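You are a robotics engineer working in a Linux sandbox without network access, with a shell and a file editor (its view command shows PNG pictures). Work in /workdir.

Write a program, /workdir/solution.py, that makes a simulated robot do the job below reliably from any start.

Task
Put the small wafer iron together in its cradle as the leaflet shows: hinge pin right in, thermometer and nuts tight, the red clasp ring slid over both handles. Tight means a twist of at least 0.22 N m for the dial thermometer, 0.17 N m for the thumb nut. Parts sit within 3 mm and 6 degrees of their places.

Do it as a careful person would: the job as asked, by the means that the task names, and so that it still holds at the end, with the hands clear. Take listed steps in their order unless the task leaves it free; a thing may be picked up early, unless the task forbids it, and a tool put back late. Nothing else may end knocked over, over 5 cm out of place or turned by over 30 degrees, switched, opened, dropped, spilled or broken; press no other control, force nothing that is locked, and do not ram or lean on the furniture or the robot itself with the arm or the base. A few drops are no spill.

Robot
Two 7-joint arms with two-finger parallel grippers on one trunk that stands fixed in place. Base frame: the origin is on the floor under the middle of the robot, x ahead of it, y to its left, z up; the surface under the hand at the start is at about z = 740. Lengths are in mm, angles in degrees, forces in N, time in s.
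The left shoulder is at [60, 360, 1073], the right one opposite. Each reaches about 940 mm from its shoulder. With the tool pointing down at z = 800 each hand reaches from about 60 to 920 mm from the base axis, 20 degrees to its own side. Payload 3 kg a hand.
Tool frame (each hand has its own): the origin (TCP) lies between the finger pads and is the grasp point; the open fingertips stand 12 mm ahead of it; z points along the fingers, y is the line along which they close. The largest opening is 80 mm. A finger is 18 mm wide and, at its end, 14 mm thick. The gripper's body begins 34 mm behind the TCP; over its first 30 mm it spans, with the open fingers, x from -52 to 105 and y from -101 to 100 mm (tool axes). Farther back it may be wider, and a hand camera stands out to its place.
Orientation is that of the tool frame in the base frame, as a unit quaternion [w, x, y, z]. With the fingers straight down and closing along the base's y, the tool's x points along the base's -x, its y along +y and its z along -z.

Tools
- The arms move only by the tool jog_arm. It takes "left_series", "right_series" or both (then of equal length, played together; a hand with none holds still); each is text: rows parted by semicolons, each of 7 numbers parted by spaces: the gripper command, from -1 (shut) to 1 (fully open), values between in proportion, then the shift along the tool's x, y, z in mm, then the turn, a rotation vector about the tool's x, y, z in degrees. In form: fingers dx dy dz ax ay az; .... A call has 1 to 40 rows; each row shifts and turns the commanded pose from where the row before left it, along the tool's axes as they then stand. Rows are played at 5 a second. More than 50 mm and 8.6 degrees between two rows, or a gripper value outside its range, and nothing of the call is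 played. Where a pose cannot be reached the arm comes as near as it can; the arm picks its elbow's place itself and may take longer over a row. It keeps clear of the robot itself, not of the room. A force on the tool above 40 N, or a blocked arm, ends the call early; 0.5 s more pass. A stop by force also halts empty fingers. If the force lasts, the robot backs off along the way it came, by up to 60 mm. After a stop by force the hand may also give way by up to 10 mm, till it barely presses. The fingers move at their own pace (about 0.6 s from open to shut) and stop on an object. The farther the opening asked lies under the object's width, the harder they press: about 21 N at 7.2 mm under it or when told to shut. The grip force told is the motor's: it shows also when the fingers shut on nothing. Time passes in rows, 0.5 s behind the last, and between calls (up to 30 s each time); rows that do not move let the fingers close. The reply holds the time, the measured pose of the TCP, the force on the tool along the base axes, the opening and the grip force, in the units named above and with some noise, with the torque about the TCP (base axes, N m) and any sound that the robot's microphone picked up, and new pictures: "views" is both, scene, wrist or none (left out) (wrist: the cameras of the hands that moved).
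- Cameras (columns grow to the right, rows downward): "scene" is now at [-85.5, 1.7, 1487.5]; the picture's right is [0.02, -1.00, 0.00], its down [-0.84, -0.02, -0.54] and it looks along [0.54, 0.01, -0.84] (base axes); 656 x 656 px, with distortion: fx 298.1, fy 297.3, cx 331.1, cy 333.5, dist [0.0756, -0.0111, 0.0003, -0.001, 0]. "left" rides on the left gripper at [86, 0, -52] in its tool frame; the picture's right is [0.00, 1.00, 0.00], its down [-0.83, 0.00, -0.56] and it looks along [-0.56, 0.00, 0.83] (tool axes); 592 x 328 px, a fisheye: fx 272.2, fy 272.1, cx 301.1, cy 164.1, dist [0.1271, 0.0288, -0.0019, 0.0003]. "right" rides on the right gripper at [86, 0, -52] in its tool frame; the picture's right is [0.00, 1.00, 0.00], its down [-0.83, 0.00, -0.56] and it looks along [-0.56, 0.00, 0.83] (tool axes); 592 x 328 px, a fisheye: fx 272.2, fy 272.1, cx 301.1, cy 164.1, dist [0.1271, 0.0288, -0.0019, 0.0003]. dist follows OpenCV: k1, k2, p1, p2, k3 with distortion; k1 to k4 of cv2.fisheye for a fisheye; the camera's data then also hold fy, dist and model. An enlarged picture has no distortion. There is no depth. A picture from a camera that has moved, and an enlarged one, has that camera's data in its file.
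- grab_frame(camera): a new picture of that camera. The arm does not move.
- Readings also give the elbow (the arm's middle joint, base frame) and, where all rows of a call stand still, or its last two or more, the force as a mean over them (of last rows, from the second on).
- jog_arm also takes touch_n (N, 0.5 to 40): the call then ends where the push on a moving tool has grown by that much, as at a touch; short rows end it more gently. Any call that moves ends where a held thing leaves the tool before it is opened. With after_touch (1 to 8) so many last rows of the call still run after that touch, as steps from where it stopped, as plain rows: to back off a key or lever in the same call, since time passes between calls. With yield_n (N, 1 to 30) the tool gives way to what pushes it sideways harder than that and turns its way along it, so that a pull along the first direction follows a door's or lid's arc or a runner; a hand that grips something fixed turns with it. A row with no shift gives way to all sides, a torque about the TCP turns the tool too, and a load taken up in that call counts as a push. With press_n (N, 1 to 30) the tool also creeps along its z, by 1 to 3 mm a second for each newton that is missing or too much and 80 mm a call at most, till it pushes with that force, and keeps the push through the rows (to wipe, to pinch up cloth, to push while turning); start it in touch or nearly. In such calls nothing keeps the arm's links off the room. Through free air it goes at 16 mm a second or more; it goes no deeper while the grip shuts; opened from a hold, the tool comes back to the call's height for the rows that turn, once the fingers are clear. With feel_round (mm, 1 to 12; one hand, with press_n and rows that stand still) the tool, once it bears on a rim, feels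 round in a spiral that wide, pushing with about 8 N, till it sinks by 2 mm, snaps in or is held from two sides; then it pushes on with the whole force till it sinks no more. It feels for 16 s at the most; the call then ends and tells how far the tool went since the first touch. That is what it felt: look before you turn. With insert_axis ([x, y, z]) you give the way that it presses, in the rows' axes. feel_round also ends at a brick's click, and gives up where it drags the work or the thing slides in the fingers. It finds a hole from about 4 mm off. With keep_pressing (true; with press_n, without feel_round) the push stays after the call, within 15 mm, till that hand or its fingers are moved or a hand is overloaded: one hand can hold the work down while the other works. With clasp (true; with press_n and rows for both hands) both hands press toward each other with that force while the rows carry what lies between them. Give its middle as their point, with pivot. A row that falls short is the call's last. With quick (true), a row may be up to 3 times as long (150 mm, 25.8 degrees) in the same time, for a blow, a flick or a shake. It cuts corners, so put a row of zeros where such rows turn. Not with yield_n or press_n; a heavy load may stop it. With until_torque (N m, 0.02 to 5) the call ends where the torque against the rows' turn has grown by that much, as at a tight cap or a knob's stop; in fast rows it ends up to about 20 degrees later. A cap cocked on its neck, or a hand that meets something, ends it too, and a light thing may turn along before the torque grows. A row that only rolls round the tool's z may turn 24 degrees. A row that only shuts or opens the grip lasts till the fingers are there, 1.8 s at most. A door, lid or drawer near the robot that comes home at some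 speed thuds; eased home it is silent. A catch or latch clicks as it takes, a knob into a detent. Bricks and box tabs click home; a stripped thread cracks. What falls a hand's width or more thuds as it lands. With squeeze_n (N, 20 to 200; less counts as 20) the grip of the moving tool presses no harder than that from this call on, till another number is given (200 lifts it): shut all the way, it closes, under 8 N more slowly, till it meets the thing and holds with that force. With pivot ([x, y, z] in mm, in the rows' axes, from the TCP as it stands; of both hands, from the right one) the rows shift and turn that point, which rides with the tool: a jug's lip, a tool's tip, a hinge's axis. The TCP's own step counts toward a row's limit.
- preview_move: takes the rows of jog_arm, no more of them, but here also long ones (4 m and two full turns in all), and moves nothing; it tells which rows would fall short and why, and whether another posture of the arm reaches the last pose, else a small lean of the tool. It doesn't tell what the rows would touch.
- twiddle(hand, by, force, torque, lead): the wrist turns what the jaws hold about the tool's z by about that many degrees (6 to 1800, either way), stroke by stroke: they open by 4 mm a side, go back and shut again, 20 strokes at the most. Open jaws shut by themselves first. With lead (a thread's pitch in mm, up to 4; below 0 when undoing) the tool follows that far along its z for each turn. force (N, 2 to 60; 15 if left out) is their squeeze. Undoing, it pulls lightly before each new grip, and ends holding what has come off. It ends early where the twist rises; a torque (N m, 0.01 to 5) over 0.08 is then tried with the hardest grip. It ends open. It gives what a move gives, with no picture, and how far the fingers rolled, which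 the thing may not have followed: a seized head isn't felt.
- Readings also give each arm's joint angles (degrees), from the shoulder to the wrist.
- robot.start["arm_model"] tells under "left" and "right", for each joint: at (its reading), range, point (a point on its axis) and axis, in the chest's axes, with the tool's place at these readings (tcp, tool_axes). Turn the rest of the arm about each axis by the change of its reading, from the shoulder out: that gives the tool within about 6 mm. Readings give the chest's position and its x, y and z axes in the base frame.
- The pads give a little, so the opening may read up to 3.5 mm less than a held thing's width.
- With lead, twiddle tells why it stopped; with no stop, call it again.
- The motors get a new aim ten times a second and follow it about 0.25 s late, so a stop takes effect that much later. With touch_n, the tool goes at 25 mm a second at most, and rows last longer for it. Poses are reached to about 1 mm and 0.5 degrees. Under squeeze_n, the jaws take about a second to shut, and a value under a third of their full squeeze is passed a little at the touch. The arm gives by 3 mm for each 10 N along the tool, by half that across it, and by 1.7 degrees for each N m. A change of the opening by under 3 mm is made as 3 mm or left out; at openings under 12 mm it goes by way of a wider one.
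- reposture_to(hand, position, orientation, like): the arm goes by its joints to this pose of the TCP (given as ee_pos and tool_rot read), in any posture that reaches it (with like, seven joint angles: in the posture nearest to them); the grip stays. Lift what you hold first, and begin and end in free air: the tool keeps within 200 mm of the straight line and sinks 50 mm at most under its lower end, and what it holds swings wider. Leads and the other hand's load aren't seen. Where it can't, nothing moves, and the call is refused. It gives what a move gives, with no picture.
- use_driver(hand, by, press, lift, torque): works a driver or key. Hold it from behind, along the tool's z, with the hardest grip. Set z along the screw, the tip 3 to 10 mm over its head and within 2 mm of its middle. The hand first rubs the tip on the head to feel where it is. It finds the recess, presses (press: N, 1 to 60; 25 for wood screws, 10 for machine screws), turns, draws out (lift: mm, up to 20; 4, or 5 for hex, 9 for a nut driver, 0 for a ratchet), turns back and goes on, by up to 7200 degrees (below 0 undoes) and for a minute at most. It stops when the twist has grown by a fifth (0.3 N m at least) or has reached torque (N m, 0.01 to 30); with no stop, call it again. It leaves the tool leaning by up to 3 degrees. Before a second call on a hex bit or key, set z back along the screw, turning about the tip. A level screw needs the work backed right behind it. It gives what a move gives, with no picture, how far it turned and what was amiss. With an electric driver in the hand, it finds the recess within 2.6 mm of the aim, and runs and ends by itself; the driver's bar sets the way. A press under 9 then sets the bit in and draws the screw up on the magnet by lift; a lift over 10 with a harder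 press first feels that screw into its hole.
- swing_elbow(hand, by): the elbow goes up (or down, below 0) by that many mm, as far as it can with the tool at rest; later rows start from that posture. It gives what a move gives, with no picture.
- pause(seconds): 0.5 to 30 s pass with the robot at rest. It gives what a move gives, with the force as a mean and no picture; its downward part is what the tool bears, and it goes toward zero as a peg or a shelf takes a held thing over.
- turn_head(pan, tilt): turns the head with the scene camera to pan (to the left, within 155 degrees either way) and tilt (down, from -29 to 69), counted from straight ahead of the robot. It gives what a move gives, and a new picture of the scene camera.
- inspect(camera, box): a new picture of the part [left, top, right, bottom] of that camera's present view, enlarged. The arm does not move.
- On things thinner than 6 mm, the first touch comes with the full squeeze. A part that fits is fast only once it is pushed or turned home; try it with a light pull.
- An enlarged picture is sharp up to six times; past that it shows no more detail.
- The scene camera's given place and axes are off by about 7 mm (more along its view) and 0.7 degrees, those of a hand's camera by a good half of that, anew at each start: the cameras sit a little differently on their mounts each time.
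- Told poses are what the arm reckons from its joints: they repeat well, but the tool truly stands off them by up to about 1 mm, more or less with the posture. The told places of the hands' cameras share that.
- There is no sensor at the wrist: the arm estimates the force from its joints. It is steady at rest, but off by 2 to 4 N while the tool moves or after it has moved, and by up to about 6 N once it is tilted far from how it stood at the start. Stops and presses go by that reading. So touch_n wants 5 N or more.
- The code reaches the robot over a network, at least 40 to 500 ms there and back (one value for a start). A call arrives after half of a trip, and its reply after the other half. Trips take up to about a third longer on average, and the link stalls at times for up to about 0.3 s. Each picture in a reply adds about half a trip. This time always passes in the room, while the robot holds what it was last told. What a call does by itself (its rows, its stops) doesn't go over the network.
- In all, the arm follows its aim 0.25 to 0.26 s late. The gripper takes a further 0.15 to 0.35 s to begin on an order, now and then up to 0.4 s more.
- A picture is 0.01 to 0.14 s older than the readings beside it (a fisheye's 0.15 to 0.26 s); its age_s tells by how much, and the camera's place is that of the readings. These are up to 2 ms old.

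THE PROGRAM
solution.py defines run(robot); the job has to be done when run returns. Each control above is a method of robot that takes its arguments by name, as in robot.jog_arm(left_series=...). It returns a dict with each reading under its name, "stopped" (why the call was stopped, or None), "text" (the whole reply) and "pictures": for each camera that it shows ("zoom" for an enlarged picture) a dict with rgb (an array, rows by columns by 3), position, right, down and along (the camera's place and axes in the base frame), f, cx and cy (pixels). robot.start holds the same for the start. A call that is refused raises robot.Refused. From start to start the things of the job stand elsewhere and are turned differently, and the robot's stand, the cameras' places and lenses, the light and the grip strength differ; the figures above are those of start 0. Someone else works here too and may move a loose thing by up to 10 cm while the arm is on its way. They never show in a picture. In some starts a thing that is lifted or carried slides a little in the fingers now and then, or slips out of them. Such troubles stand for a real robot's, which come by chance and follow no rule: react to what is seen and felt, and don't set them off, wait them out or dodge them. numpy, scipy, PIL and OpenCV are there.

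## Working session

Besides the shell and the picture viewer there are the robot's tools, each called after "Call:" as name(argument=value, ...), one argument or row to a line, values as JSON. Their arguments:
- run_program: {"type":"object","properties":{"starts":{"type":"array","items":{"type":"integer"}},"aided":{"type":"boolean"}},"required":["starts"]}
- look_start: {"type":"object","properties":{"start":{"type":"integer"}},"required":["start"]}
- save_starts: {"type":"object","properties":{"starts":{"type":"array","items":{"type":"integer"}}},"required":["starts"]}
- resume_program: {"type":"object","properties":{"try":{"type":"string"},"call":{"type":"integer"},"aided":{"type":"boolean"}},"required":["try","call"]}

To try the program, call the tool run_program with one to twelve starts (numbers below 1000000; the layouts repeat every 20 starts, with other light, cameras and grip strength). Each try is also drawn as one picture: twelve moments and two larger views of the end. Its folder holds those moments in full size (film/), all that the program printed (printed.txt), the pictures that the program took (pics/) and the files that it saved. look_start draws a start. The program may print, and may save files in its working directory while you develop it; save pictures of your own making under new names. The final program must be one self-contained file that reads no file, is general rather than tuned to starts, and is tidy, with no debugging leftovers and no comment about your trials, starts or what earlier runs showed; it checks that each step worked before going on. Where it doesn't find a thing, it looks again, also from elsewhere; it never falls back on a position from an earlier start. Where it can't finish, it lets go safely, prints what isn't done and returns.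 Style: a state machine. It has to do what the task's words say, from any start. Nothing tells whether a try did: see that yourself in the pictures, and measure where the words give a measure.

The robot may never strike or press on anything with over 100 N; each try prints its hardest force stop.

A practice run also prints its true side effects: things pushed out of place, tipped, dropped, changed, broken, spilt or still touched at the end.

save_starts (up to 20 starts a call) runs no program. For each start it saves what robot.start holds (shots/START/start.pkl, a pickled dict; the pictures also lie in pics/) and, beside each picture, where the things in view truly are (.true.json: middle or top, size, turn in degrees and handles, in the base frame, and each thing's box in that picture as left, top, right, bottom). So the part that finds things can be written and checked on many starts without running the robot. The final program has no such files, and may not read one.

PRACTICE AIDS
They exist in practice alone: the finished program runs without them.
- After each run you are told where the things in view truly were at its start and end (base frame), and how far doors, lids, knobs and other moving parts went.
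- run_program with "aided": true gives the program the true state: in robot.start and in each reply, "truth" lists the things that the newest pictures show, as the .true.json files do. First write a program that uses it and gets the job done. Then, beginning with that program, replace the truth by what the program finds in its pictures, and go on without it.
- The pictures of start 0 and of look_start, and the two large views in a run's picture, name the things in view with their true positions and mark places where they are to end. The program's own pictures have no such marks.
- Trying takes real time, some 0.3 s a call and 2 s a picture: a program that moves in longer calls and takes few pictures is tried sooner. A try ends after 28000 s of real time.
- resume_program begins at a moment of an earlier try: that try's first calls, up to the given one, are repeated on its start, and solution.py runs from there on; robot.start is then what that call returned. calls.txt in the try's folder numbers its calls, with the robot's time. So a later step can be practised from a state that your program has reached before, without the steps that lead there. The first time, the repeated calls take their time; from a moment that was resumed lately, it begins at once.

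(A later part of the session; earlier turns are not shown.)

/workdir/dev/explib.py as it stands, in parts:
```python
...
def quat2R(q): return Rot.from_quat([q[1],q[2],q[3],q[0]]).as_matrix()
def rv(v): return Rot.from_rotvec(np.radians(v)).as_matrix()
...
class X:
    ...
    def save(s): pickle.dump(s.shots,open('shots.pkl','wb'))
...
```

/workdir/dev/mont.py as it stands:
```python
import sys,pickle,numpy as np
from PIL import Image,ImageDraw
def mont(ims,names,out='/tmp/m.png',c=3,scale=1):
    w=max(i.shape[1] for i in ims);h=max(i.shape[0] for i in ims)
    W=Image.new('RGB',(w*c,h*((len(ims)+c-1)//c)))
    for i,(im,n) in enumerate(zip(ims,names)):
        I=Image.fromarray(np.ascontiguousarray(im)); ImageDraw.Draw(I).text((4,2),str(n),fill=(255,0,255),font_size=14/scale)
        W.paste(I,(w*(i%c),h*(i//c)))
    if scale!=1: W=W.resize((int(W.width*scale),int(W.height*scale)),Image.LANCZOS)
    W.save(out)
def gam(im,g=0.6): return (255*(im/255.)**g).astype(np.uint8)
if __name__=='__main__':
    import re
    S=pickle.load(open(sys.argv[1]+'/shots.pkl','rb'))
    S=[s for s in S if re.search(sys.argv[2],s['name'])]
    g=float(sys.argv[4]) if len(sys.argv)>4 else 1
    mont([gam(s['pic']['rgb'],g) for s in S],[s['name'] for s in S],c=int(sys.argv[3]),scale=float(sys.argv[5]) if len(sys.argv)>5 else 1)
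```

View /tmp/m.png

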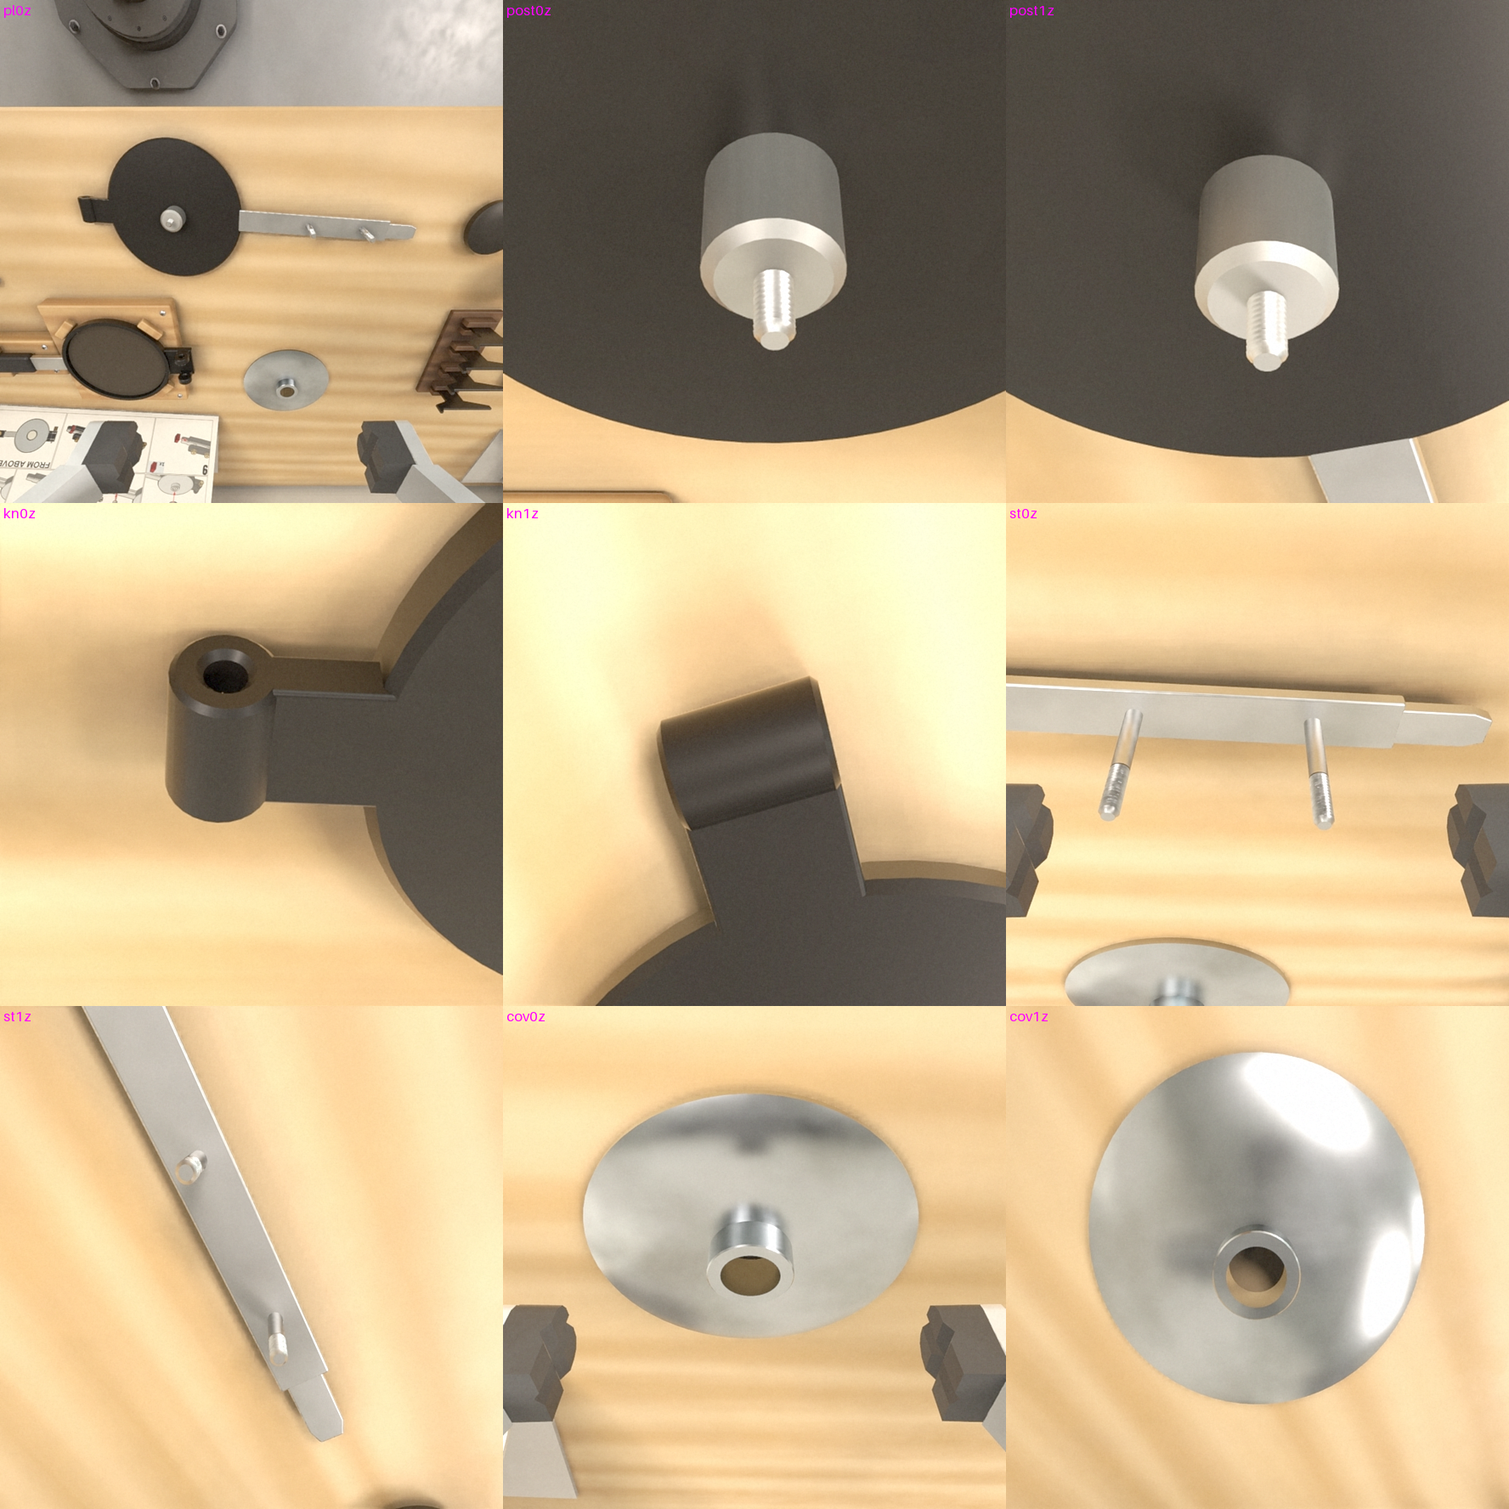

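```bash
cd /workdir/dev; python3 mont.py ../runs/004_start0 '^(pin|nut|sp|end|th|gr|ring).*z$|hand' 5 0.8 0.62
```

```text
(no output)
```

View /tmp/m.png

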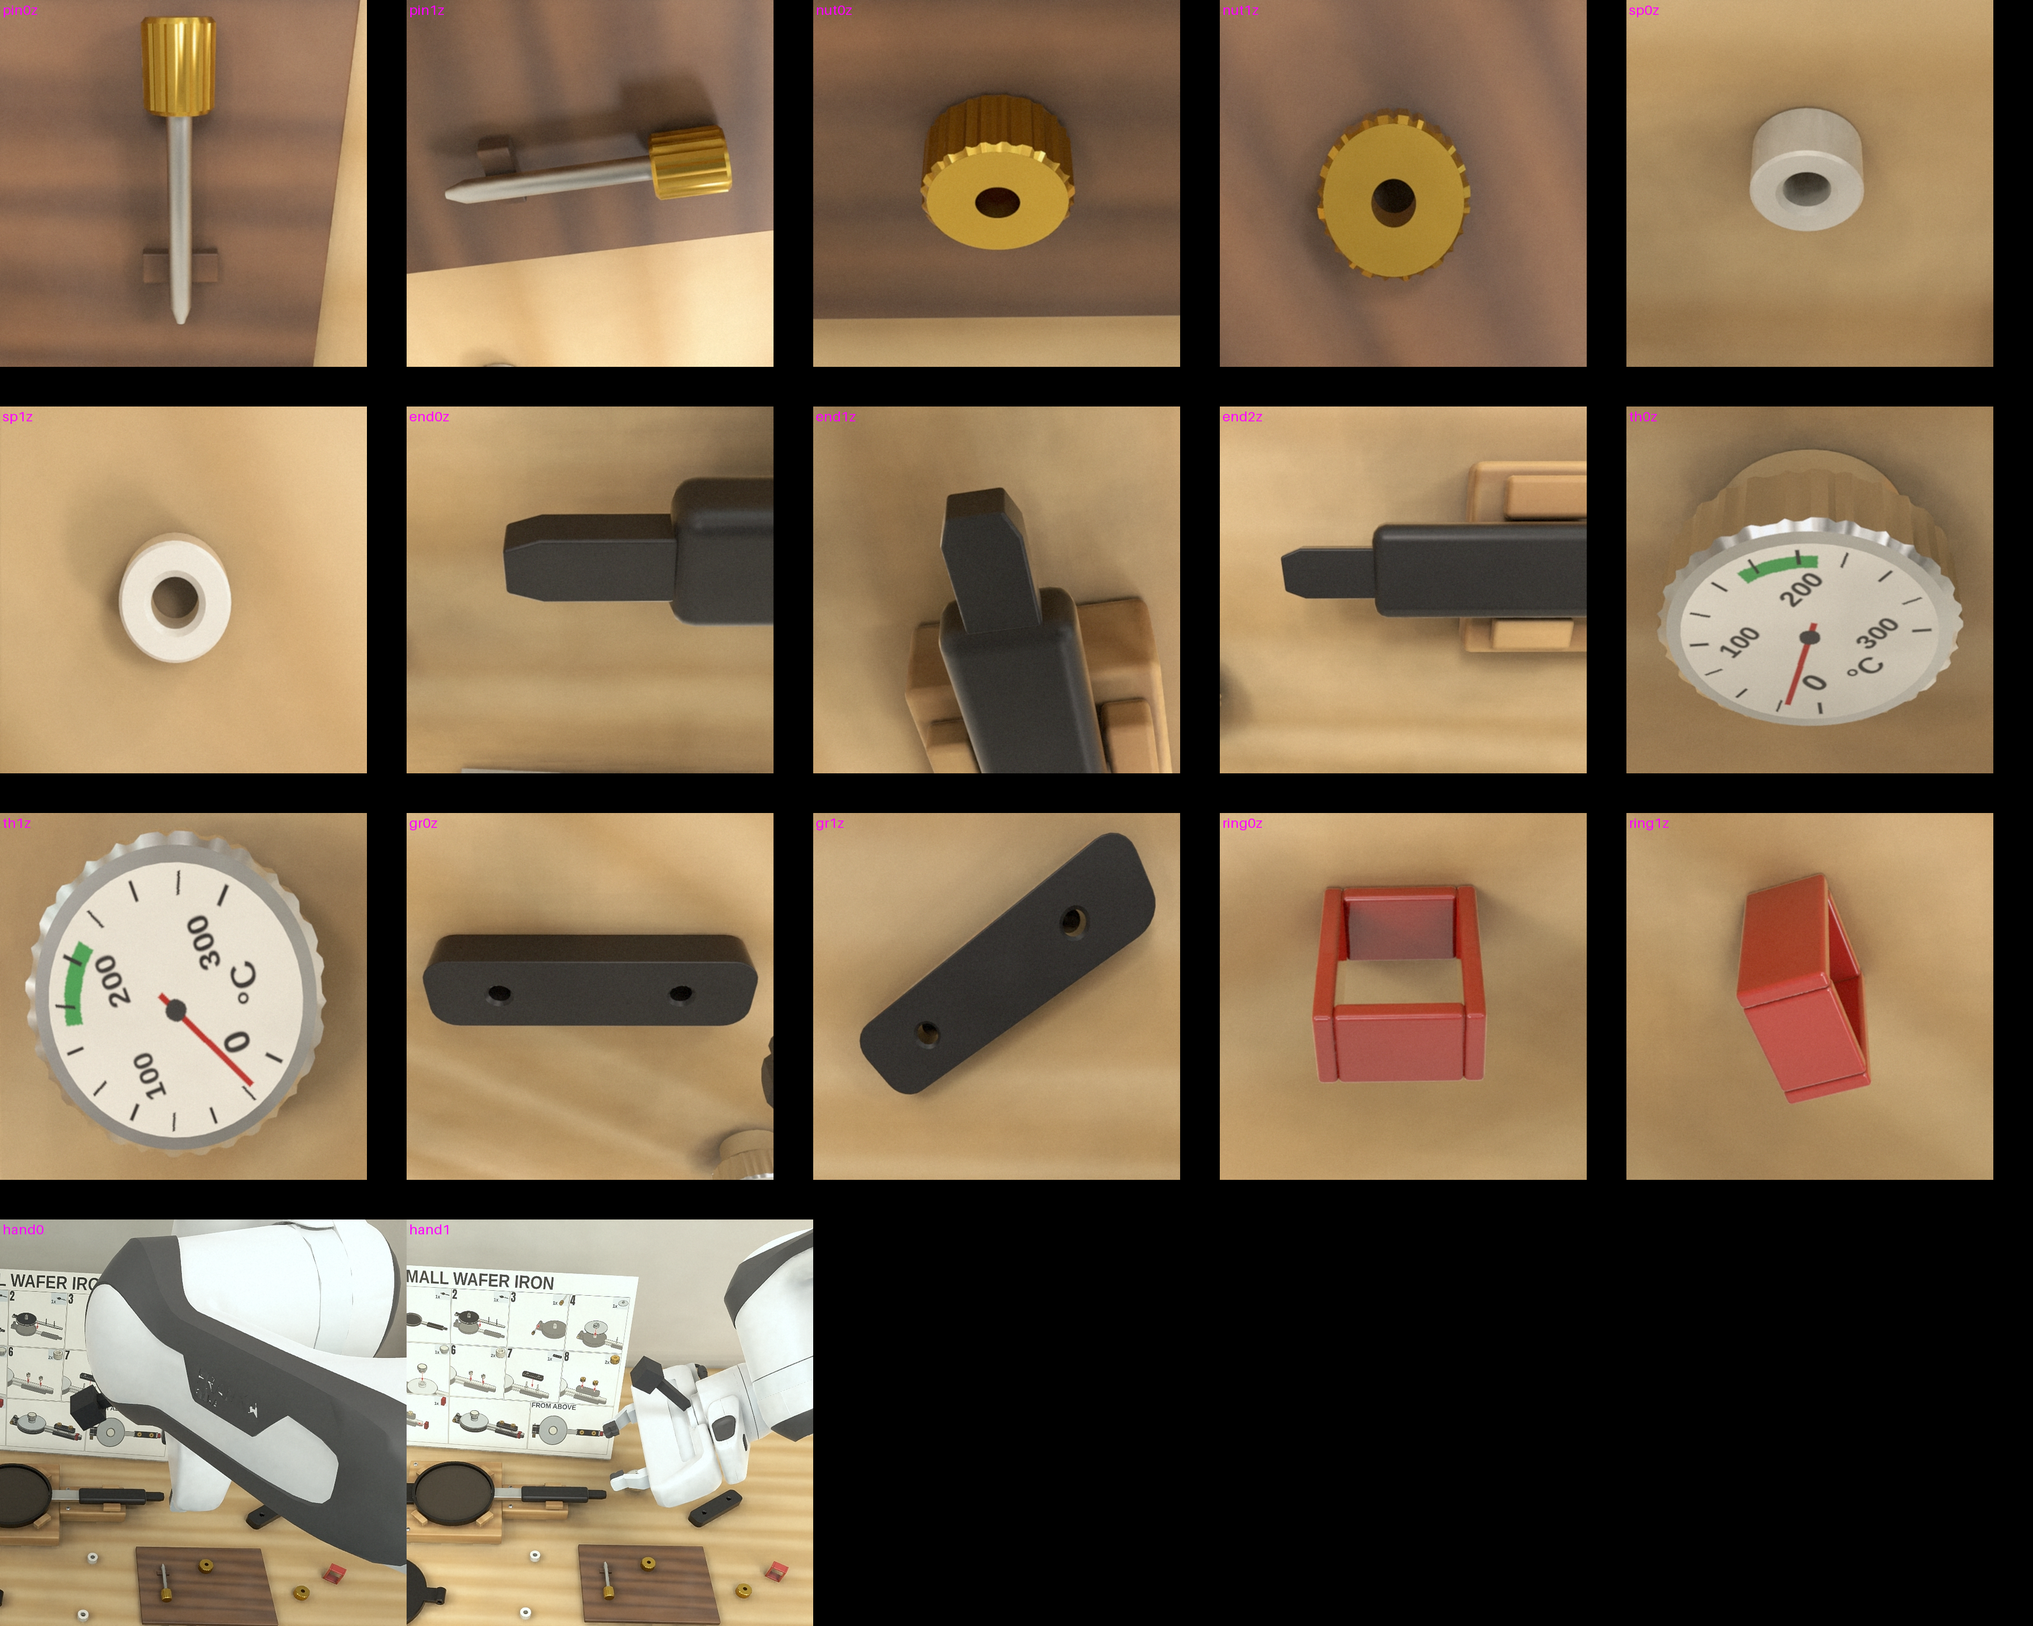

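```bash
cd /workdir/dev && cat > ba.py <<'E'
import pickle,sys,numpy as np,cv2
from explib import *
from scipy.optimize import least_squares
from scipy.sparse import lil_matrix
def axes(c):
    A=np.array([c['right'],c['down'],c['along']]).T
    u,_,vt=np.linalg.svd(A); return u@vt
def run(paths,hand):
    S=[s for p in paths for s in pickle.load(open(p+'/shots.pkl','rb')) if s['hand']==hand and s['name'].endswith('z')]
    for s in S[:3]:
        R=quat2R(s['rot']); c=s['pic']
        print('told in tool',np.round(R.T@(c['position']-s['pos']),2),np.round(R.T@axes(c),4).T.tolist(),c['f'],c['cx'],c['cy'])
    sift=cv2.SIFT_create(3000,contrastThreshold=0.02)
    F=[]
    for s in S:
        k,d=sift.detectAndCompute(cv2.cvtColor(s['pic']['rgb'],cv2.COLOR_RGB2GRAY),None)
        F.append((np.array([p.pt for p in k]),d))
    M=[]
    bf=cv2.BFMatcher()
    def rays(c,uv):
        d=np.c_[(uv-[c['cx'],c['cy']])/c['f'],np.ones(len(uv))]; return d/np.linalg.norm(d,axis=1,keepdims=True)
    for i in range(len(S)):
        for j in range(i):
            if len(F[i][0])<5 or len(F[j][0])<5: continue
            m=[a for a,b in bf.knnMatch(F[i][1],F[j][1],k=2) if a.distance<0.7*b.distance]
            if not m: continue
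            a=rays(S[i]['pic'],F[i][0][[x.queryIdx for x in m]]); b=rays(S[j]['pic'],F[j][0][[x.trainIdx for x in m]])
            for u,v in zip(a,b): M.append((i,j,u,v))
    I=np.array([m[0] for m in M]);J=np.array([m[1] for m in M]);U=np.array([m[2] for m in M]);V=np.array([m[3] for m in M])
    A=np.array([axes(s['pic']) for s in S]);P=np.array([s['pic']['position'] for s in S])
    def res(x,full=False):
        A2=A@rv(x[3:6]);P2=P+A@x[:3]
        sh=np.array([x[6],x[6],0])
        u=np.einsum('nij,nj->ni',A2[I],U*(1+sh));v=np.einsum('nij,nj->ni',A2[J],V*(1+sh))
        u/=np.linalg.norm(u,axis=1,keepdims=True);v/=np.linalg.norm(v,axis=1,keepdims=True)
        n=np.cross(u,v);nn=np.linalg.norm(n,axis=1);b=P2[J]-P2[I]
        e=(b*n).sum(1)/nn
        t=(np.cross(b,v)*n).sum(1)/nn**2
        X=P2[I]+t[:,None]*u
        return (e,X,nn) if full else e[ok]
    e,X,nn=res(np.zeros(7),True)
    ok=(abs(e)<10)&(X[:,2]>720)&(X[:,2]<1010)&(X[:,0]>300)&(X[:,0]<950)&(nn>0.1)&(np.linalg.norm(X-P[I],axis=1)>130)
    print(ok.sum(),len(ok),'before',np.median(abs(e[ok])))
    for fix in (1,0):
      r=least_squares(lambda x:np.r_[res(x),x[6]*(1e5 if fix else 0)],np.zeros(7),loss='cauchy',f_scale=0.5)
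      e=res(r.x);print('after',np.median(abs(e)),np.round(r.x,3))
      R=quat2R(S[0]['rot'])
      print('true in tool',np.round(R.T@(P[0]+A[0]@r.x[:3]-S[0]['pos']),2),np.round(R.T@A[0]@rv(r.x[3:6]),4).T.tolist())
run(['../runs/003_start0','../runs/004_start0'],'left')
E
python3 ba.py; python3 - <<'E'
import pickle,numpy as np
from explib import *
for s in range(8):
    st=pickle.load(open(f'../shots/{s}/start.pkl','rb'))
    for h in ('left','right'):
        c=st['pictures'][h];R=quat2R(st[h+'_tool_rot'])
        print(s,h,np.round(R.T@(c['position']-st[h+'_ee_pos']),1),np.round(R.T@c['along'],3),np.round(R.T@c['right'],3),c['f'],c['cx'],c['cy'],c['dist'],c['rgb'].shape,c['model'],end=' | ' if h=='left' else '\n')
    c=st['pictures']['scene'];print('   ',c['f'],c['rgb'].shape,c['model'])
E
```

```text
told in tool [ 86.7   -0.47 -51.8 ] [[0.0032, 1.0, -0.0006], [-0.827, 0.0023, -0.5621], [-0.5621, 0.0023, 0.827]] 353.4 296.0 295.1
told in tool [ 8.698e+01 -7.000e-02 -5.205e+01] [[0.0019, 1.0, -0.0016], [-0.827, 0.0007, -0.5622], [-0.5622, 0.0024, 0.827]] 353.5 297.8 296.0
told in tool [ 85.91  -0.92 -52.07] [[0.0028, 1.0, 0.001], [-0.8273, 0.0029, -0.5617], [-0.5617, 0.0008, 0.8273]] 351.9 295.1 298.4
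1362 2958 before 1.2980725658279877
after 0.3126331311814088 [ 2.266 -4.039 -2.488 -0.01  -0.22   0.251  0.   ]
true in tool [ 91.45   1.78 -51.59] [[-0.0026, 1.0, 0.0001], [-0.827, -0.0021, -0.5623], [-0.5623, -0.0015, 0.827]]
after 0.30482002705117617 [ 2.039 -3.666 -1.423  0.057 -0.181  0.243  0.004]
true in tool [ 90.54   1.56 -50.92] [[-0.0021, 1.0, -0.0004], [-0.8276, -0.002, -0.5613], [-0.5613, -0.0008, 0.8276]]
0 left [ 87.   -0.9 -51.9] [-0.562  0.001  0.827] [ 0.002  1.    -0.   ] 272.2 301.1 164.1 [ 0.1271  0.0288 -0.0019  0.0003] (328, 592, 3) fisheye | 0 right [ 85.7   0.9 -52.5] [-0.562  0.002  0.827] [ 0.002  1.    -0.001] 272.2 301.1 164.1 [ 0.1271  0.0288 -0.0019  0.0003] (328, 592, 3) fisheye
    298.1 (656, 656, 3) radial
1 left [ 85.8   0.4 -51.5] [-0.562 -0.001  0.827] [0.    1.    0.001] 272.2 301.1 164.1 [ 0.1271  0.0288 -0.0019  0.0003] (328, 592, 3) fisheye | 1 right [ 87.8  -0.1 -52.3] [-0.562 -0.     0.827] [-0.  1.  0.] 272.2 301.1 164.1 [ 0.1271  0.0288 -0.0019  0.0003] (328, 592, 3) fisheye
    244.9 (656, 656, 3) radial
2 left [ 85.7   0.7 -52.1] [-0.563  0.     0.826] [0.001 1.    0.001] 272.2 301.1 164.1 [ 0.1271  0.0288 -0.0019  0.0003] (328, 592, 3) fisheye | 2 right [ 87.2  -0.5 -52.4] [-0.562  0.     0.827] [0.001 1.    0.   ] 272.2 301.1 164.1 [ 0.1271  0.0288 -0.0019  0.0003] (328, 592, 3) fisheye
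    274.6 (656, 656, 3) radial
3 left [ 87.6   0.3 -51.6] [-0.562 -0.002  0.827] [-0.001  1.     0.001] 272.2 301.1 164.1 [ 0.1271  0.0288 -0.0019  0.0003] (328, 592, 3) fisheye | 3 right [ 85.2   0.4 -52.6] [-0.563 -0.001  0.827] [-0.002  1.     0.   ] 272.2 301.1 164.1 [ 0.1271  0.0288 -0.0019  0.0003] (328, 592, 3) fisheye
    256.0 (656, 656, 3) radial
4 left [ 86.1   1.  -52.1] [-0.562 -0.     0.827] [0.    1.    0.001] 272.2 301.1 164.1 [ 0.1271  0.0288 -0.0019  0.0003] (328, 592, 3) fisheye | 4 right [ 86.5  -1.2 -52.4] [-0.562 -0.001  0.827] [0.    1.    0.001] 272.2 301.1 164.1 [ 0.1271  0.0288 -0.0019  0.0003] (328, 592, 3) fisheye
    283.7 (656, 656, 3) radial
5 left [ 85.6   0.9 -51.8] [-0.562  0.     0.827] [-0.003  1.    -0.002] 272.2 301.1 164.1 [ 0.1271  0.0288 -0.0019  0.0003] (328, 592, 3) fisheye | 5 right [ 87.4  -1.  -52.3] [-0.562  0.     0.827] [-0.002  1.    -0.002] 272.2 301.1 164.1 [ 0.1271  0.0288 -0.0019  0.0003] (328, 592, 3) fisheye
    312.1 (656, 656, 3) radial
6 left [ 86.8  -0.9 -52. ] [-0.563  0.     0.827] [ 0.001  1.    -0.   ] 272.2 301.1 164.1 [ 0.1271  0.0288 -0.0019  0.0003] (328, 592, 3) fisheye | 6 right [ 85.6   1.  -52.3] [-0.563 -0.     0.826] [0.002 1.    0.002] 272.2 301.1 164.1 [ 0.1271  0.0288 -0.0019  0.0003] (328, 592, 3) fisheye
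    325.8 (656, 656, 3) radial
7 left [ 87.4  -0.5 -51.8] [-0.562  0.001  0.827] [0.002 1.    0.   ] 272.2 301.1 164.1 [ 0.1271  0.0288 -0.0019  0.0003] (328, 592, 3) fisheye | 7 right [ 85.2   0.5 -52.4] [-0.562  0.001  0.827] [ 0.001  1.    -0.   ] 272.2 301.1 164.1 [ 0.1271  0.0288 -0.0019  0.0003] (328, 592, 3) fisheye
    243.9 (656, 656, 3) radial
```

```bash
cd /workdir/dev && python3 - <<'E'
import pickle,numpy as np
from explib import *
np.set_printoptions(suppress=True,linewidth=200)
S=[s for p in ['003','004'] for s in pickle.load(open(f'../runs/{p}_start0/shots.pkl','rb'))]
for a,b in zip(S[::2],S[1::2]):
    if a['hand']=='scene': continue
    c=b['pic'];A=np.array([c['right'],c['down'],c['along']]).T
    N=np.array([[0,1,0],[-.827,0,-.5622],[-.5622,0,.827]]).T
    R=A@N.T
    d=c['position']-a['pos']-R@[86.4,0,-52.1]
    print(a['name'],a['hand'][0],a['pos'],'base',np.round(d,1),'tool',np.round(R.T@d,1),'drift',np.round(c['position']-a['pic']['position'],1))
E
cat ../runs/004_start0/calls.txt | head -8
```

```text
iron0 l [532.2, 81.6, 943.2] base [-0.3 -0.2 -0.3] tool [ 0.3 -0.2  0.3] drift [0. 0. 0.]
iron1 l [562.3, 30.6, 943.7] base [-0.4 -0.4 -0.1] tool [0.6 0.2 0.1] drift [0. 0. 0.]
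iron2 l [562.8, 133.8, 943.6] base [-0.4 -0.8 -0.1] tool [-0.5 -0.7  0.1] drift [ 0.  -0.1  0. ]
iron3 l [447.9, 82.3, 936.8] base [-0.3 -0.7 -0.5] tool [ 0.5 -0.7  0.4] drift [0. 0. 0.]
iron4 l [611.1, 71.0, 1003.8] base [-0.5 -0.8 -0.3] tool [-0.1 -1.   0.3] drift [-0.2  0.   0. ]
iron5 l [644.0, 81.2, 945.8] base [-0.5 -0.8 -0.2] tool [ 0.5 -0.8  0.2] drift [ 0.  -0.1  0.1]
iron6 l [651.5, 168.7, 901.5] base [-0.6 -1.  -0.5] tool [ 0.5 -1.   0.5] drift [0.  0.  0.1]
iron7 l [559.9, 168.0, 855.0] base [-0.5 -0.7 -0.6] tool [ 0.5 -0.7  0.6] drift [0. 0. 0.]
iron8 l [592.8, 214.0, 868.9] base [-0.4 -0.8 -0.2] tool [-0.8 -0.4  0.2] drift [0. 0. 0.]
iron9 l [585.6, 160.8, 874.5] base [-0.6 -0.3 -0.5] tool [0.6 0.2 0.5] drift [0.  0.1 0. ]
pl0 l [409.5, 263.9, 1023.4] base [ 0.2 -0.4 -0.4] tool [-0.2 -0.4  0.4] drift [0.2 0.  0. ]
post0 l [361.2, 176.8, 836.3] base [-0.3 -0.7 -0.2] tool [ 0.3 -0.7  0.2] drift [ 0.   0.  -0.1]
post1 l [385.7, 142.6, 836.7] base [-0.6 -0.7 -0.1] tool [0.9 0.4 0.1] drift [-0.1  0.1  0. ]
kn0 l [349.3, 89.9, 814.3] base [-0.2 -0.7 -0.5] tool [ 0.2 -0.7  0.5] drift [0.1 0.  0. ]
kn1 l [407.3, 132.8, 868.1] base [-0.7 -0.9 -0.5] tool [1.1 0.3 0.5] drift [-0.1  0.  -0.1]
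st0 l [368.7, 364.8, 826.5] base [-0.5 -0.8 -0.6] tool [ 0.5 -0.8  0.6] drift [ 0.  -0.2  0. ]
st1 l [430.9, 400.0, 897.7] base [-0.5 -0.9 -0.3] tool [ 1.1 -0.   0.3] drift [ 0.  -0.1 -0.1]
cov0 l [612.9, 318.1, 829.1] base [-0.4 -0.6 -0.4] tool [ 0.4 -0.6  0.4] drift [0.  0.1 0. ]
cov1 l [683.0, 352.4, 882.8] base [-0.6 -0.4 -0. ] tool [0.7 0.3 0. ] drift [0. 0. 0.]
pin0 r [472.1, -180.9, 859.3] base [1.2 1.3 0.1] tool [-1.2  1.2 -0.1] drift [ 0.1 -0.1  0. ]
pin1 r [419.9, -208.7, 814.9] base [0.2 1.1 0.4] tool [-1.1  0.  -0.4] drift [-0.1  0.   0. ]
nut0 r [434.3, -250.3, 806.8] base [1.  1.2 0. ] tool [-1.   1.2 -0. ] drift [0. 0. 0.]
nut1 r [487.7, -196.8, 858.8] base [0.4 1.2 0.4] tool [-1.3  0.3 -0.4] drift [-0.1  0.1  0. ]
sp0 r [455.2, -65.8, 797.6] base [1.  0.8 0.4] tool [-1.   0.8 -0.5] drift [0.1 0.  0.1]
sp1 r [507.0, -13.5, 850.6] base [0.6 1.  0.3] tool [-1.2  0.  -0.3] drift [0. 0. 0.]
end0 r [570.4, -174.6, 831.2] base [0.8 1.2 0.3] tool [-0.8  1.2 -0.3] drift [ 0.  -0.1  0.1]
end1 r [586.5, -203.9, 836.6] base [0.5 1.1 0.6] tool [-1.1 -0.3 -0.6] drift [-0.1  0.1  0.1]
end2 r [651.7, -149.8, 893.5] base [0.6 1.  0.4] tool [-0.6  1.  -0.4] drift [-0.1 -0.1  0. ]
th0 r [620.8, -254.9, 805.0] base [0.9 1.8 0.5] tool [-0.9  1.8 -0.5] drift [0.  0.1 0.2]
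th1 r [673.5, -306.2, 858.1] base [0.9 1.2 0.3] tool [ 0.6  1.4 -0.3] drift [0. 0. 0.]
gr0 r [565.0, -404.9, 809.5] base [0.2 1.3 0.5] tool [-0.9  0.9 -0.5] drift [0.  0.1 0. ]
gr1 r [648.0, -388.4, 865.4] base [0.5 0.9 0.4] tool [-0.5  0.9 -0.4] drift [0.  0.  0.1]
ring0 r [427.7, -444.8, 805.6] base [1.1 1.4 0.2] tool [-0.2  1.7 -0.2] drift [0.1 0.  0. ]
ring1 r [436.0, -465.5, 826.6] base [0.5 1.  0.4] tool [-1.   0.4 -0.4] drift [0. 0. 0.]
1 2.3 s jog_arm
2 4.2 s jog_arm
3 4.5 s grab_frame
4 4.8 s inspect
5 7.1 s jog_arm
6 7.3 s grab_frame
7 7.7 s inspect
8 10.6 s jog_arm
```

```bash
cd /workdir/dev && cat > fit0.py <<'E'
import numpy as np, cv2, pickle
from scipy.spatial.transform import Rotation
from scipy.optimize import least_squares
from explib import quat2R
def unit(v): 
    v=np.asarray(v,float); return v/np.maximum(np.linalg.norm(v,axis=-1,keepdims=True),1e-12)
def turn(v): return Rotation.from_rotvec(np.radians(v)).as_matrix()
def pose(p=(0,0,0),R=None):
    T=np.eye(4); T[:3,3]=p
    if R is not None: T[:3,:3]=R
    return T
def apply(T,P): return np.asarray(P,float)@T[:3,:3].T+T[:3,3]
inv=np.linalg.inv
MOUNT=pose([86.4,0,-52.1],np.array([[0,1,0],[-.827,0,-.5622],[-.5622,0,.827]]).T)
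class Shape:
    def __init__(s,p,t,n1,n2,crease,solids=()):
        s.p,s.t,s.n1,s.n2,s.crease,s.solids=p,t,n1,n2,crease,list(solids)
    def __add__(s,o):
        return Shape(*[np.concatenate([getattr(s,k),getattr(o,k)]) for k in('p','t','n1','n2','crease')],s.solids+o.solids)
    def at(s,p=(0,0,0),R=np.eye(3)):
        p=np.asarray(p,float)
        return Shape(s.p@R.T+p,s.t@R.T,s.n1@R.T,s.n2@R.T,s.crease,[(n@R.T,d+n@R.T@p) for n,d in s.solids])
    def seen(s,eye,others=()):
        v=eye-s.p; a=(s.n1*v).sum(1)>0; b=(s.n2*v).sum(1)>0
        ok=(a!=b)|(a&b&s.crease)
        idx=np.flatnonzero(ok)
        for n,d in s.solids+list(others):
            idx=idx[~blocked(s.p[idx],eye,n,d)]
        return idx
def blocked(P,eye,n,d):
    h=P@n.T-d+0.15; g=(eye-P)@n.T
    with np.errstate(divide='ignore',invalid='ignore'): t=-h/g
    lo=np.where(g<0,t,0).max(1,initial=0); hi=np.where(g>0,t,1).min(1,initial=1)
    return lo<hi
def loft(rings,along=1,up=4,creases=()):
    V=np.array(rings,float); K,n=V.shape[:2]; W=np.roll(V,-1,1)
    side=unit(np.cross(W[:-1]-V[:-1]+W[1:]-V[1:],V[1:]-V[:-1]))
    cap=np.tile([0,0,1.],(1,n,1)); N=np.concatenate([-cap,side,cap])
    E=[]
    cnt=np.broadcast_to(along,n)
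    for k in range(K):
        for i in range(n):
            for f in (np.arange(cnt[i])+.5)/cnt[i]:
                E.append((V[k,i]+f*(W[k,i]-V[k,i]),W[k,i]-V[k,i],N[k,i],N[k+1,i],k in creases))
    ups=np.broadcast_to(up,K-1)
    for k in range(K-1):
        for i in range(n):
            for f in (np.arange(ups[k])+.5)/max(1,ups[k]):
                E.append((V[k,i]+f*(V[k+1,i]-V[k,i]),V[k+1,i]-V[k,i],side[k,i-1],side[k,i],False))
    p,t,n1,n2,c=map(np.array,zip(*E))
    nn=np.concatenate([side.reshape(-1,3),[[0,0,-1],[0,0,1]]]); dd=np.r_[(side*V[:-1]).sum(2).ravel(),-V[0,0,2],V[-1,0,2]]
    return Shape(p,unit(t),n1,n2,c,[(nn,dd)])
def circ(r,z,n): 
    a=np.arange(n)*2*np.pi/n; return np.c_[r*np.cos(a),r*np.sin(a),np.full(n,z)]
def lathe(prof,n=48,up=4,creases=()):
    k=2/(1+np.cos(np.pi/n))
    return loft([circ(r*k,z,n) for r,z in prof],1,up,creases)
def prism(out,z0,z1,along=8,up=3,creases=()):
    out=np.array(out,float); return loft([np.c_[out,np.full(len(out),z)] for z in(z0,z1)],along,up,creases)
def mark(r,z,n=32,sign=1):
    p=circ(r,z,n); t=unit(np.cross([0,0,1],p)); N=np.tile([0,0,1.*sign],(n,1))
    return Shape(p,t,N,N,np.ones(n,bool))
def rect(x0,x1,y0,y1): return [(x0,y0),(x1,y0),(x1,y1),(x0,y1)]
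def rrect(x0,x1,y0,y1,r,m=4):
    o=[]
    for (cx,cy),a0 in zip([(x1-r,y0+r),(x1-r,y1-r),(x0+r,y1-r),(x0+r,y0+r)],[-90,0,90,180]):
        for a in np.radians(a0+np.arange(m+1)*90/m): o.append((cx+r*np.cos(a),cy+r*np.sin(a)))
    return o
class View:
    def __init__(s,sh,mode='tcp'):
        c=sh['pic']; s.name=sh['name']; s.hand=sh['hand']; s.rgb=c['rgb']; s.f=c['f']; s.c=np.array([c['cx'],c['cy']])
        A=np.array([c['right'],c['down'],c['along']]).T; u,_,vt=np.linalg.svd(A); A=u@vt
        s.tool=pose(c['position'],A)@inv(MOUNT)
        if mode=='tcp' and sh['pos'] is not None: s.tool[:3,3]=sh['pos']
        L=np.log(cv2.GaussianBlur(s.rgb.astype(np.float32),(0,0),0.8)+20)
        s.F=np.dstack([L.mean(2),1.5*(L[...,0]-L[...,2]),1.5*(L[...,0]-L[...,1])]).astype(np.float32)
        s.cam=s.tool@MOUNT
    def project(s,P,cam=None):
        cam=s.cam if cam is None else cam
        Q=(P-cam[:3,3])@cam[:3,:3]; return Q[...,:2]/Q[...,2:]*s.f+s.c
    def plane(s,uv,z):
        d=np.c_[(np.atleast_2d(uv)-s.c)/s.f,np.ones(len(np.atleast_2d(uv)))]@s.cam[:3,:3].T
        return s.cam[:3,3]+d*((z-s.cam[2,3])/d[:,2])[:,None]
    def match(s,P,T,cam,reach):
        q=s.project(P,cam); t=unit(s.project(P+.1*T,cam)-q); n=t[:,::-1]*[1,-1]
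        px=s.f/((P-cam[:3,3])@cam[:3,2]); R=max(3,reach*np.median(px)) if len(P) else 3
        o=np.arange(-int(R)-2,int(R)+2.1,.5)
        ok=((q>4)&(q<s.rgb.shape[0]-5)).all(1)
        if not ok.any(): return q,n,np.zeros(len(q)),px
        prof=0
        for k in(-2,0,2):
            xy=(q[:,None]+n[:,None]*o[None,:,None]+k*t[:,None]).astype(np.float32)
            prof=prof+cv2.remap(s.F,xy[...,0],xy[...,1],cv2.INTER_LINEAR,borderMode=cv2.BORDER_REPLICATE)/3
        g=np.linalg.norm(prof[:,4:]-prof[:,:-4],axis=2); o=o[2:-2]
        peak=(g[:,1:-1]>=g[:,:-2])&(g[:,1:-1]>g[:,2:])
        sc=peak*np.sqrt(g[:,1:-1])*np.exp(-.5*(o[1:-1]/(R*.6))**2)
        i=sc.argmax(1)+1; r=np.arange(len(i))
        a,b,c=g[r,i-1],g[r,i],g[r,i+1]
        d=o[i]+.5*np.clip(.5*(a-c)/np.minimum(a-2*b+c,-1e-9),-1,1)
        w=np.clip((b-.03)/.12,0,1)*ok*(sc.max(1)>0)
        return q+n*d[:,None],n,w,px
def fit(x0,sig,build,reaches=(3,2,1.2,.7,.5),verbose=True):
    "build(dict)-> list of (view, cam, world shape)"
    keys=[k for k in x0 if sig.get(k,0)>0]; x=dict(x0); s=np.array([sig[k] for k in keys]); v0=np.array([x0[k] for k in keys],float)
    for reach in reaches:
        M=[]
        for v,cam,sh in build(x):
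            i=sh.seen(cam[:3,3]); q,n,w,px=v.match(sh.p[i],sh.t[i],cam,reach); k=w>0
            M.append((i[k],q[k],n[k],w[k],px[k],len(i)))
        def res(y):
            return np.concatenate([((v.project(sh.p[i],cam)-q)*n).sum(1)/px for (v,cam,sh),(i,q,n,w,px,_) in zip(build({**x,**dict(zip(keys,y))}),M)])
        y=np.array([x[k] for k in keys],float); r=res(y); W=np.concatenate([m[3] for m in M])
        J=np.array([(res(y+.01*e)-r)/.01 for e in np.eye(len(y))]).T
        d=np.zeros(len(y))
        for it in range(8):
            e=r+J@d; w=W/(1+(e/(reach*.25))**2)/.5**2
            H=J.T@(J*w[:,None])+np.diag(1/s**2)
            d=-np.linalg.solve(H,J.T@(w*r)+(y-v0)/s**2)
        x.update(zip(keys,y+d))
    e=r+J@d; sd=np.sqrt(np.diag(np.linalg.inv(H)))
    if verbose: print('med %.3f n %d |'%(np.median(abs(e)),len(e)),' '.join('%s=%.2f%s'%(k,x[k],'(%.1f)'%b if b>.25 else '') for k,b in zip(keys,sd)))
    return x
def overlay(v,cam,sh,g=.7,col=(0,255,0)):
    im=(255*(v.rgb/255.)**g).astype(np.uint8).copy(); i=sh.seen(cam[:3,3])
    for u in v.project(sh.p[i],cam):
        if abs(u).max()<3000: cv2.circle(im,(int(u[0]*16),int(u[1]*16)),20,col,-1,cv2.LINE_AA,4)
    return im
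def load(*runs,mode='tcp'):
    return {s['name']:View(s,mode) for r in runs for s in pickle.load(open(f'/workdir/runs/{r}/shots.pkl','rb')) if 'model' not in s['pic']}
E
cat > g1.py <<'E'
from fit0 import *
from mont import mont
V=load('003_start0','004_start0')
corr=pose([2.27,-4.04,-2.49],turn([-.01,-.22,.25]))
def ortho(v,x0,x1,y0,y1,z,k):
    X,Y=np.meshgrid(np.arange(x1,x0,-1/k),np.arange(y1,y0,-1/k),indexing='ij')
    uv=v.project(np.dstack([X,Y,np.full_like(X,z)])).astype(np.float32)
    im=cv2.remap((255*(v.rgb/255.)**.6).astype(np.uint8),uv[...,0],uv[...,1],cv2.INTER_LINEAR)
    for x in range(int(np.ceil(x0/10))*10,int(x1),10):
        r=int((x1-x)*k); im[r,::3]=(0,255,255); cv2.putText(im,str(x),(0,r),0,.35,(255,0,255))
    for y in range(int(np.ceil(y0/10))*10,int(y1),10):
        c=min(int((y1-y)*k),im.shape[1]-1); im[::3,c]=(0,255,255); cv2.putText(im,str(y),(c,10),0,.35,(255,0,255))
    return im
for v in V.values():
    if v.hand=='left': v.cam=v.cam@corr
mont([ortho(V['iron5z'],505,680,-70,190,776,4),ortho(V['end2z'],540,650,-200,-70,776,4),ortho(V['pl0z'],320,480,70,455,752,4)],['','',''],c=1)
E
python3 g1.py; python3 -c "
from PIL import Image
im=Image.open('/tmp/m.png');W=Image.new('RGB',(1560,1340));W.paste(im.crop((0,0,1040,700)),(0,0));W.paste(im.crop((0,700,520,1140)),(1040,0));W.paste(im.crop((0,1400,1540,2040)),(0,700));W.save('/tmp/m.png')"
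```

```text
Traceback (most recent call last):
  File "/workdir/dev/g1.py", line 16, in <module>
    mont([ortho(V['iron5z'],505,680,-70,190,776,4),ortho(V['end2z'],540,650,-200,-70,776,4),ortho(V['pl0z'],320,480,70,455,752,4)],['','',''],c=1)
                                                   ~~~~~^^^^^^^^^^^^^^^^^^^^^^^^^^^^^^^^^^^
  File "/workdir/dev/g1.py", line 10, in ortho
    r=int((x1-x)*k); im[r,::3]=(0,255,255); cv2.putText(im,str(x),(0,r),0,.35,(255,0,255))
                     ~~^^^^^^^
IndexError: index 440 is out of bounds for axis 0 with size 440
```

View /tmp/m.png

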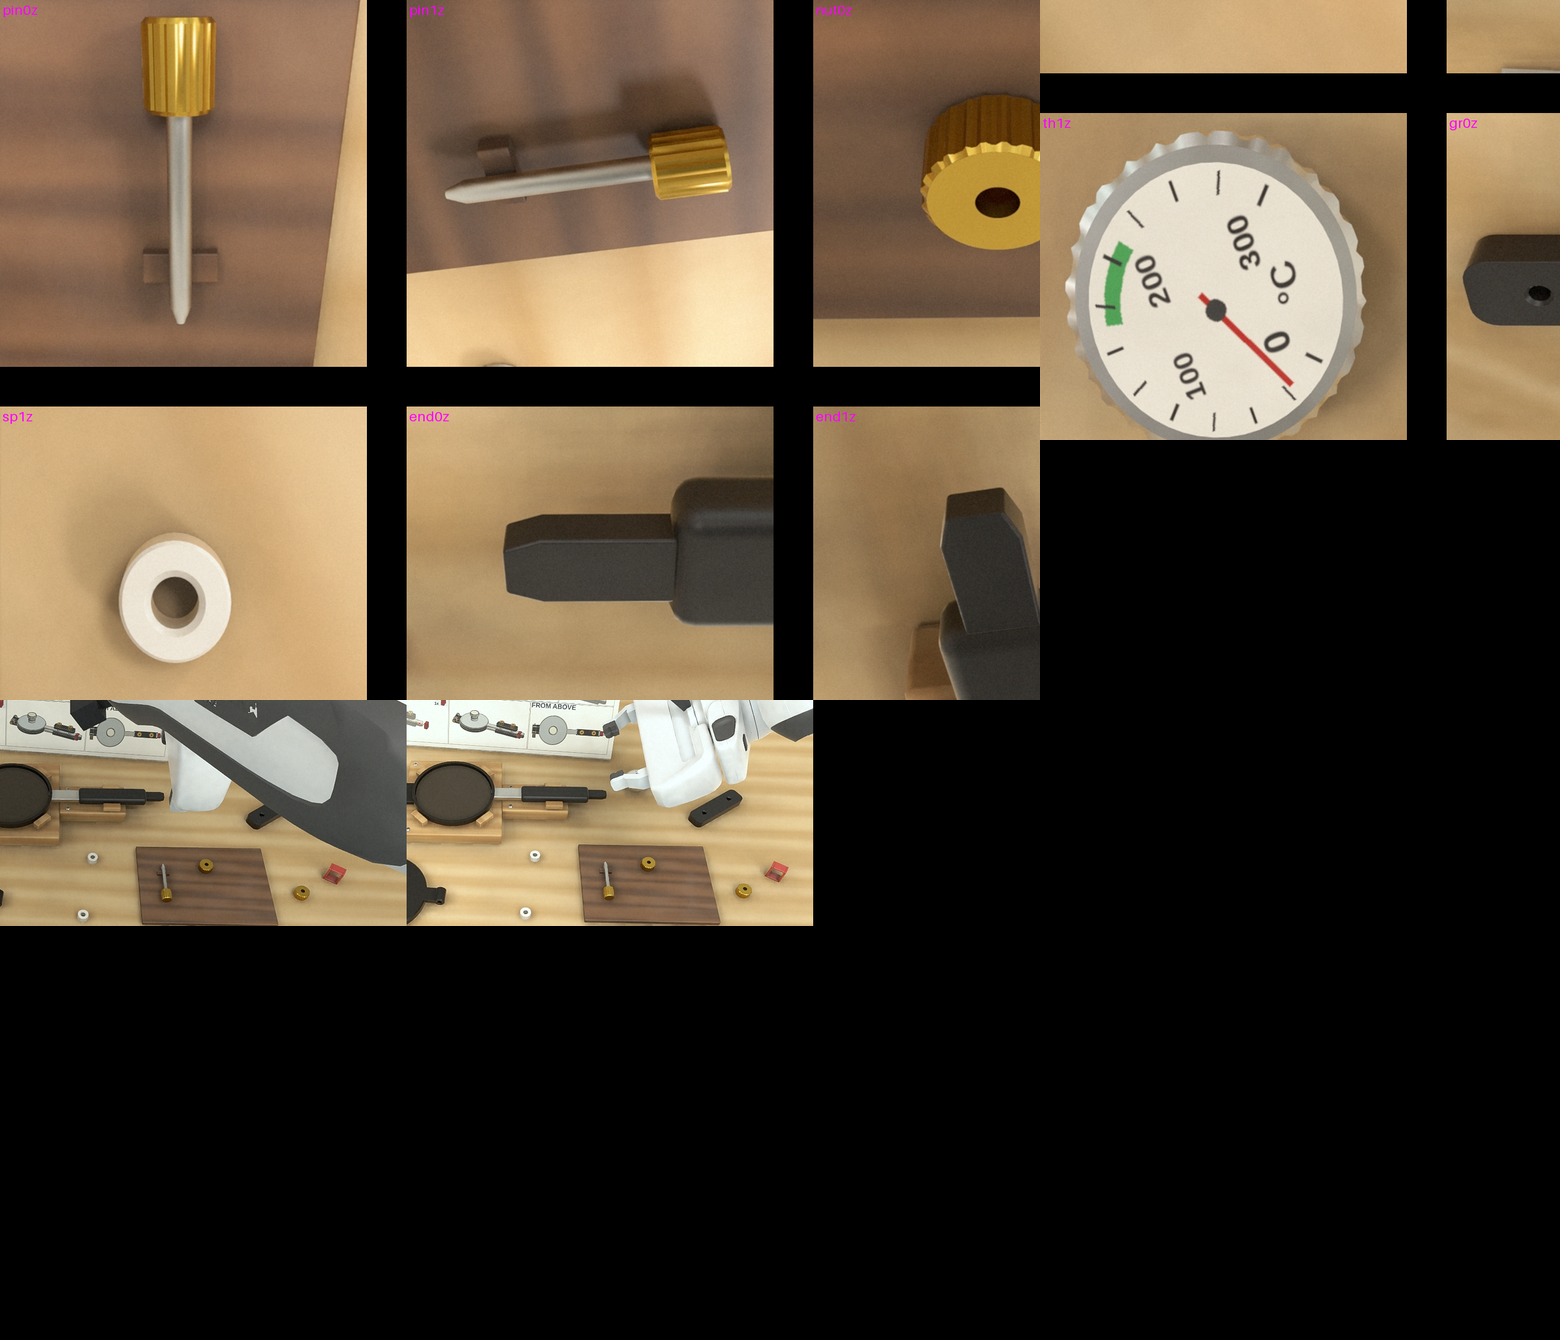

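```bash
cd /workdir/dev && sed -i 's/r=int((x1-x)\*k);/r=min(int((x1-x)*k),im.shape[0]-1);/' g1.py && python3 g1.py && python3 -c "
from PIL import Image
im=Image.open('/tmp/m.png');W=Image.new('RGB',(1560,1340));W.paste(im.crop((0,0,1040,700)),(0,0));W.paste(im.crop((0,700,520,1140)),(1040,0));W.paste(im.crop((0,1400,1540,2040)),(0,700));W.save('/tmp/m.png')"
```

```text
(no output)
```

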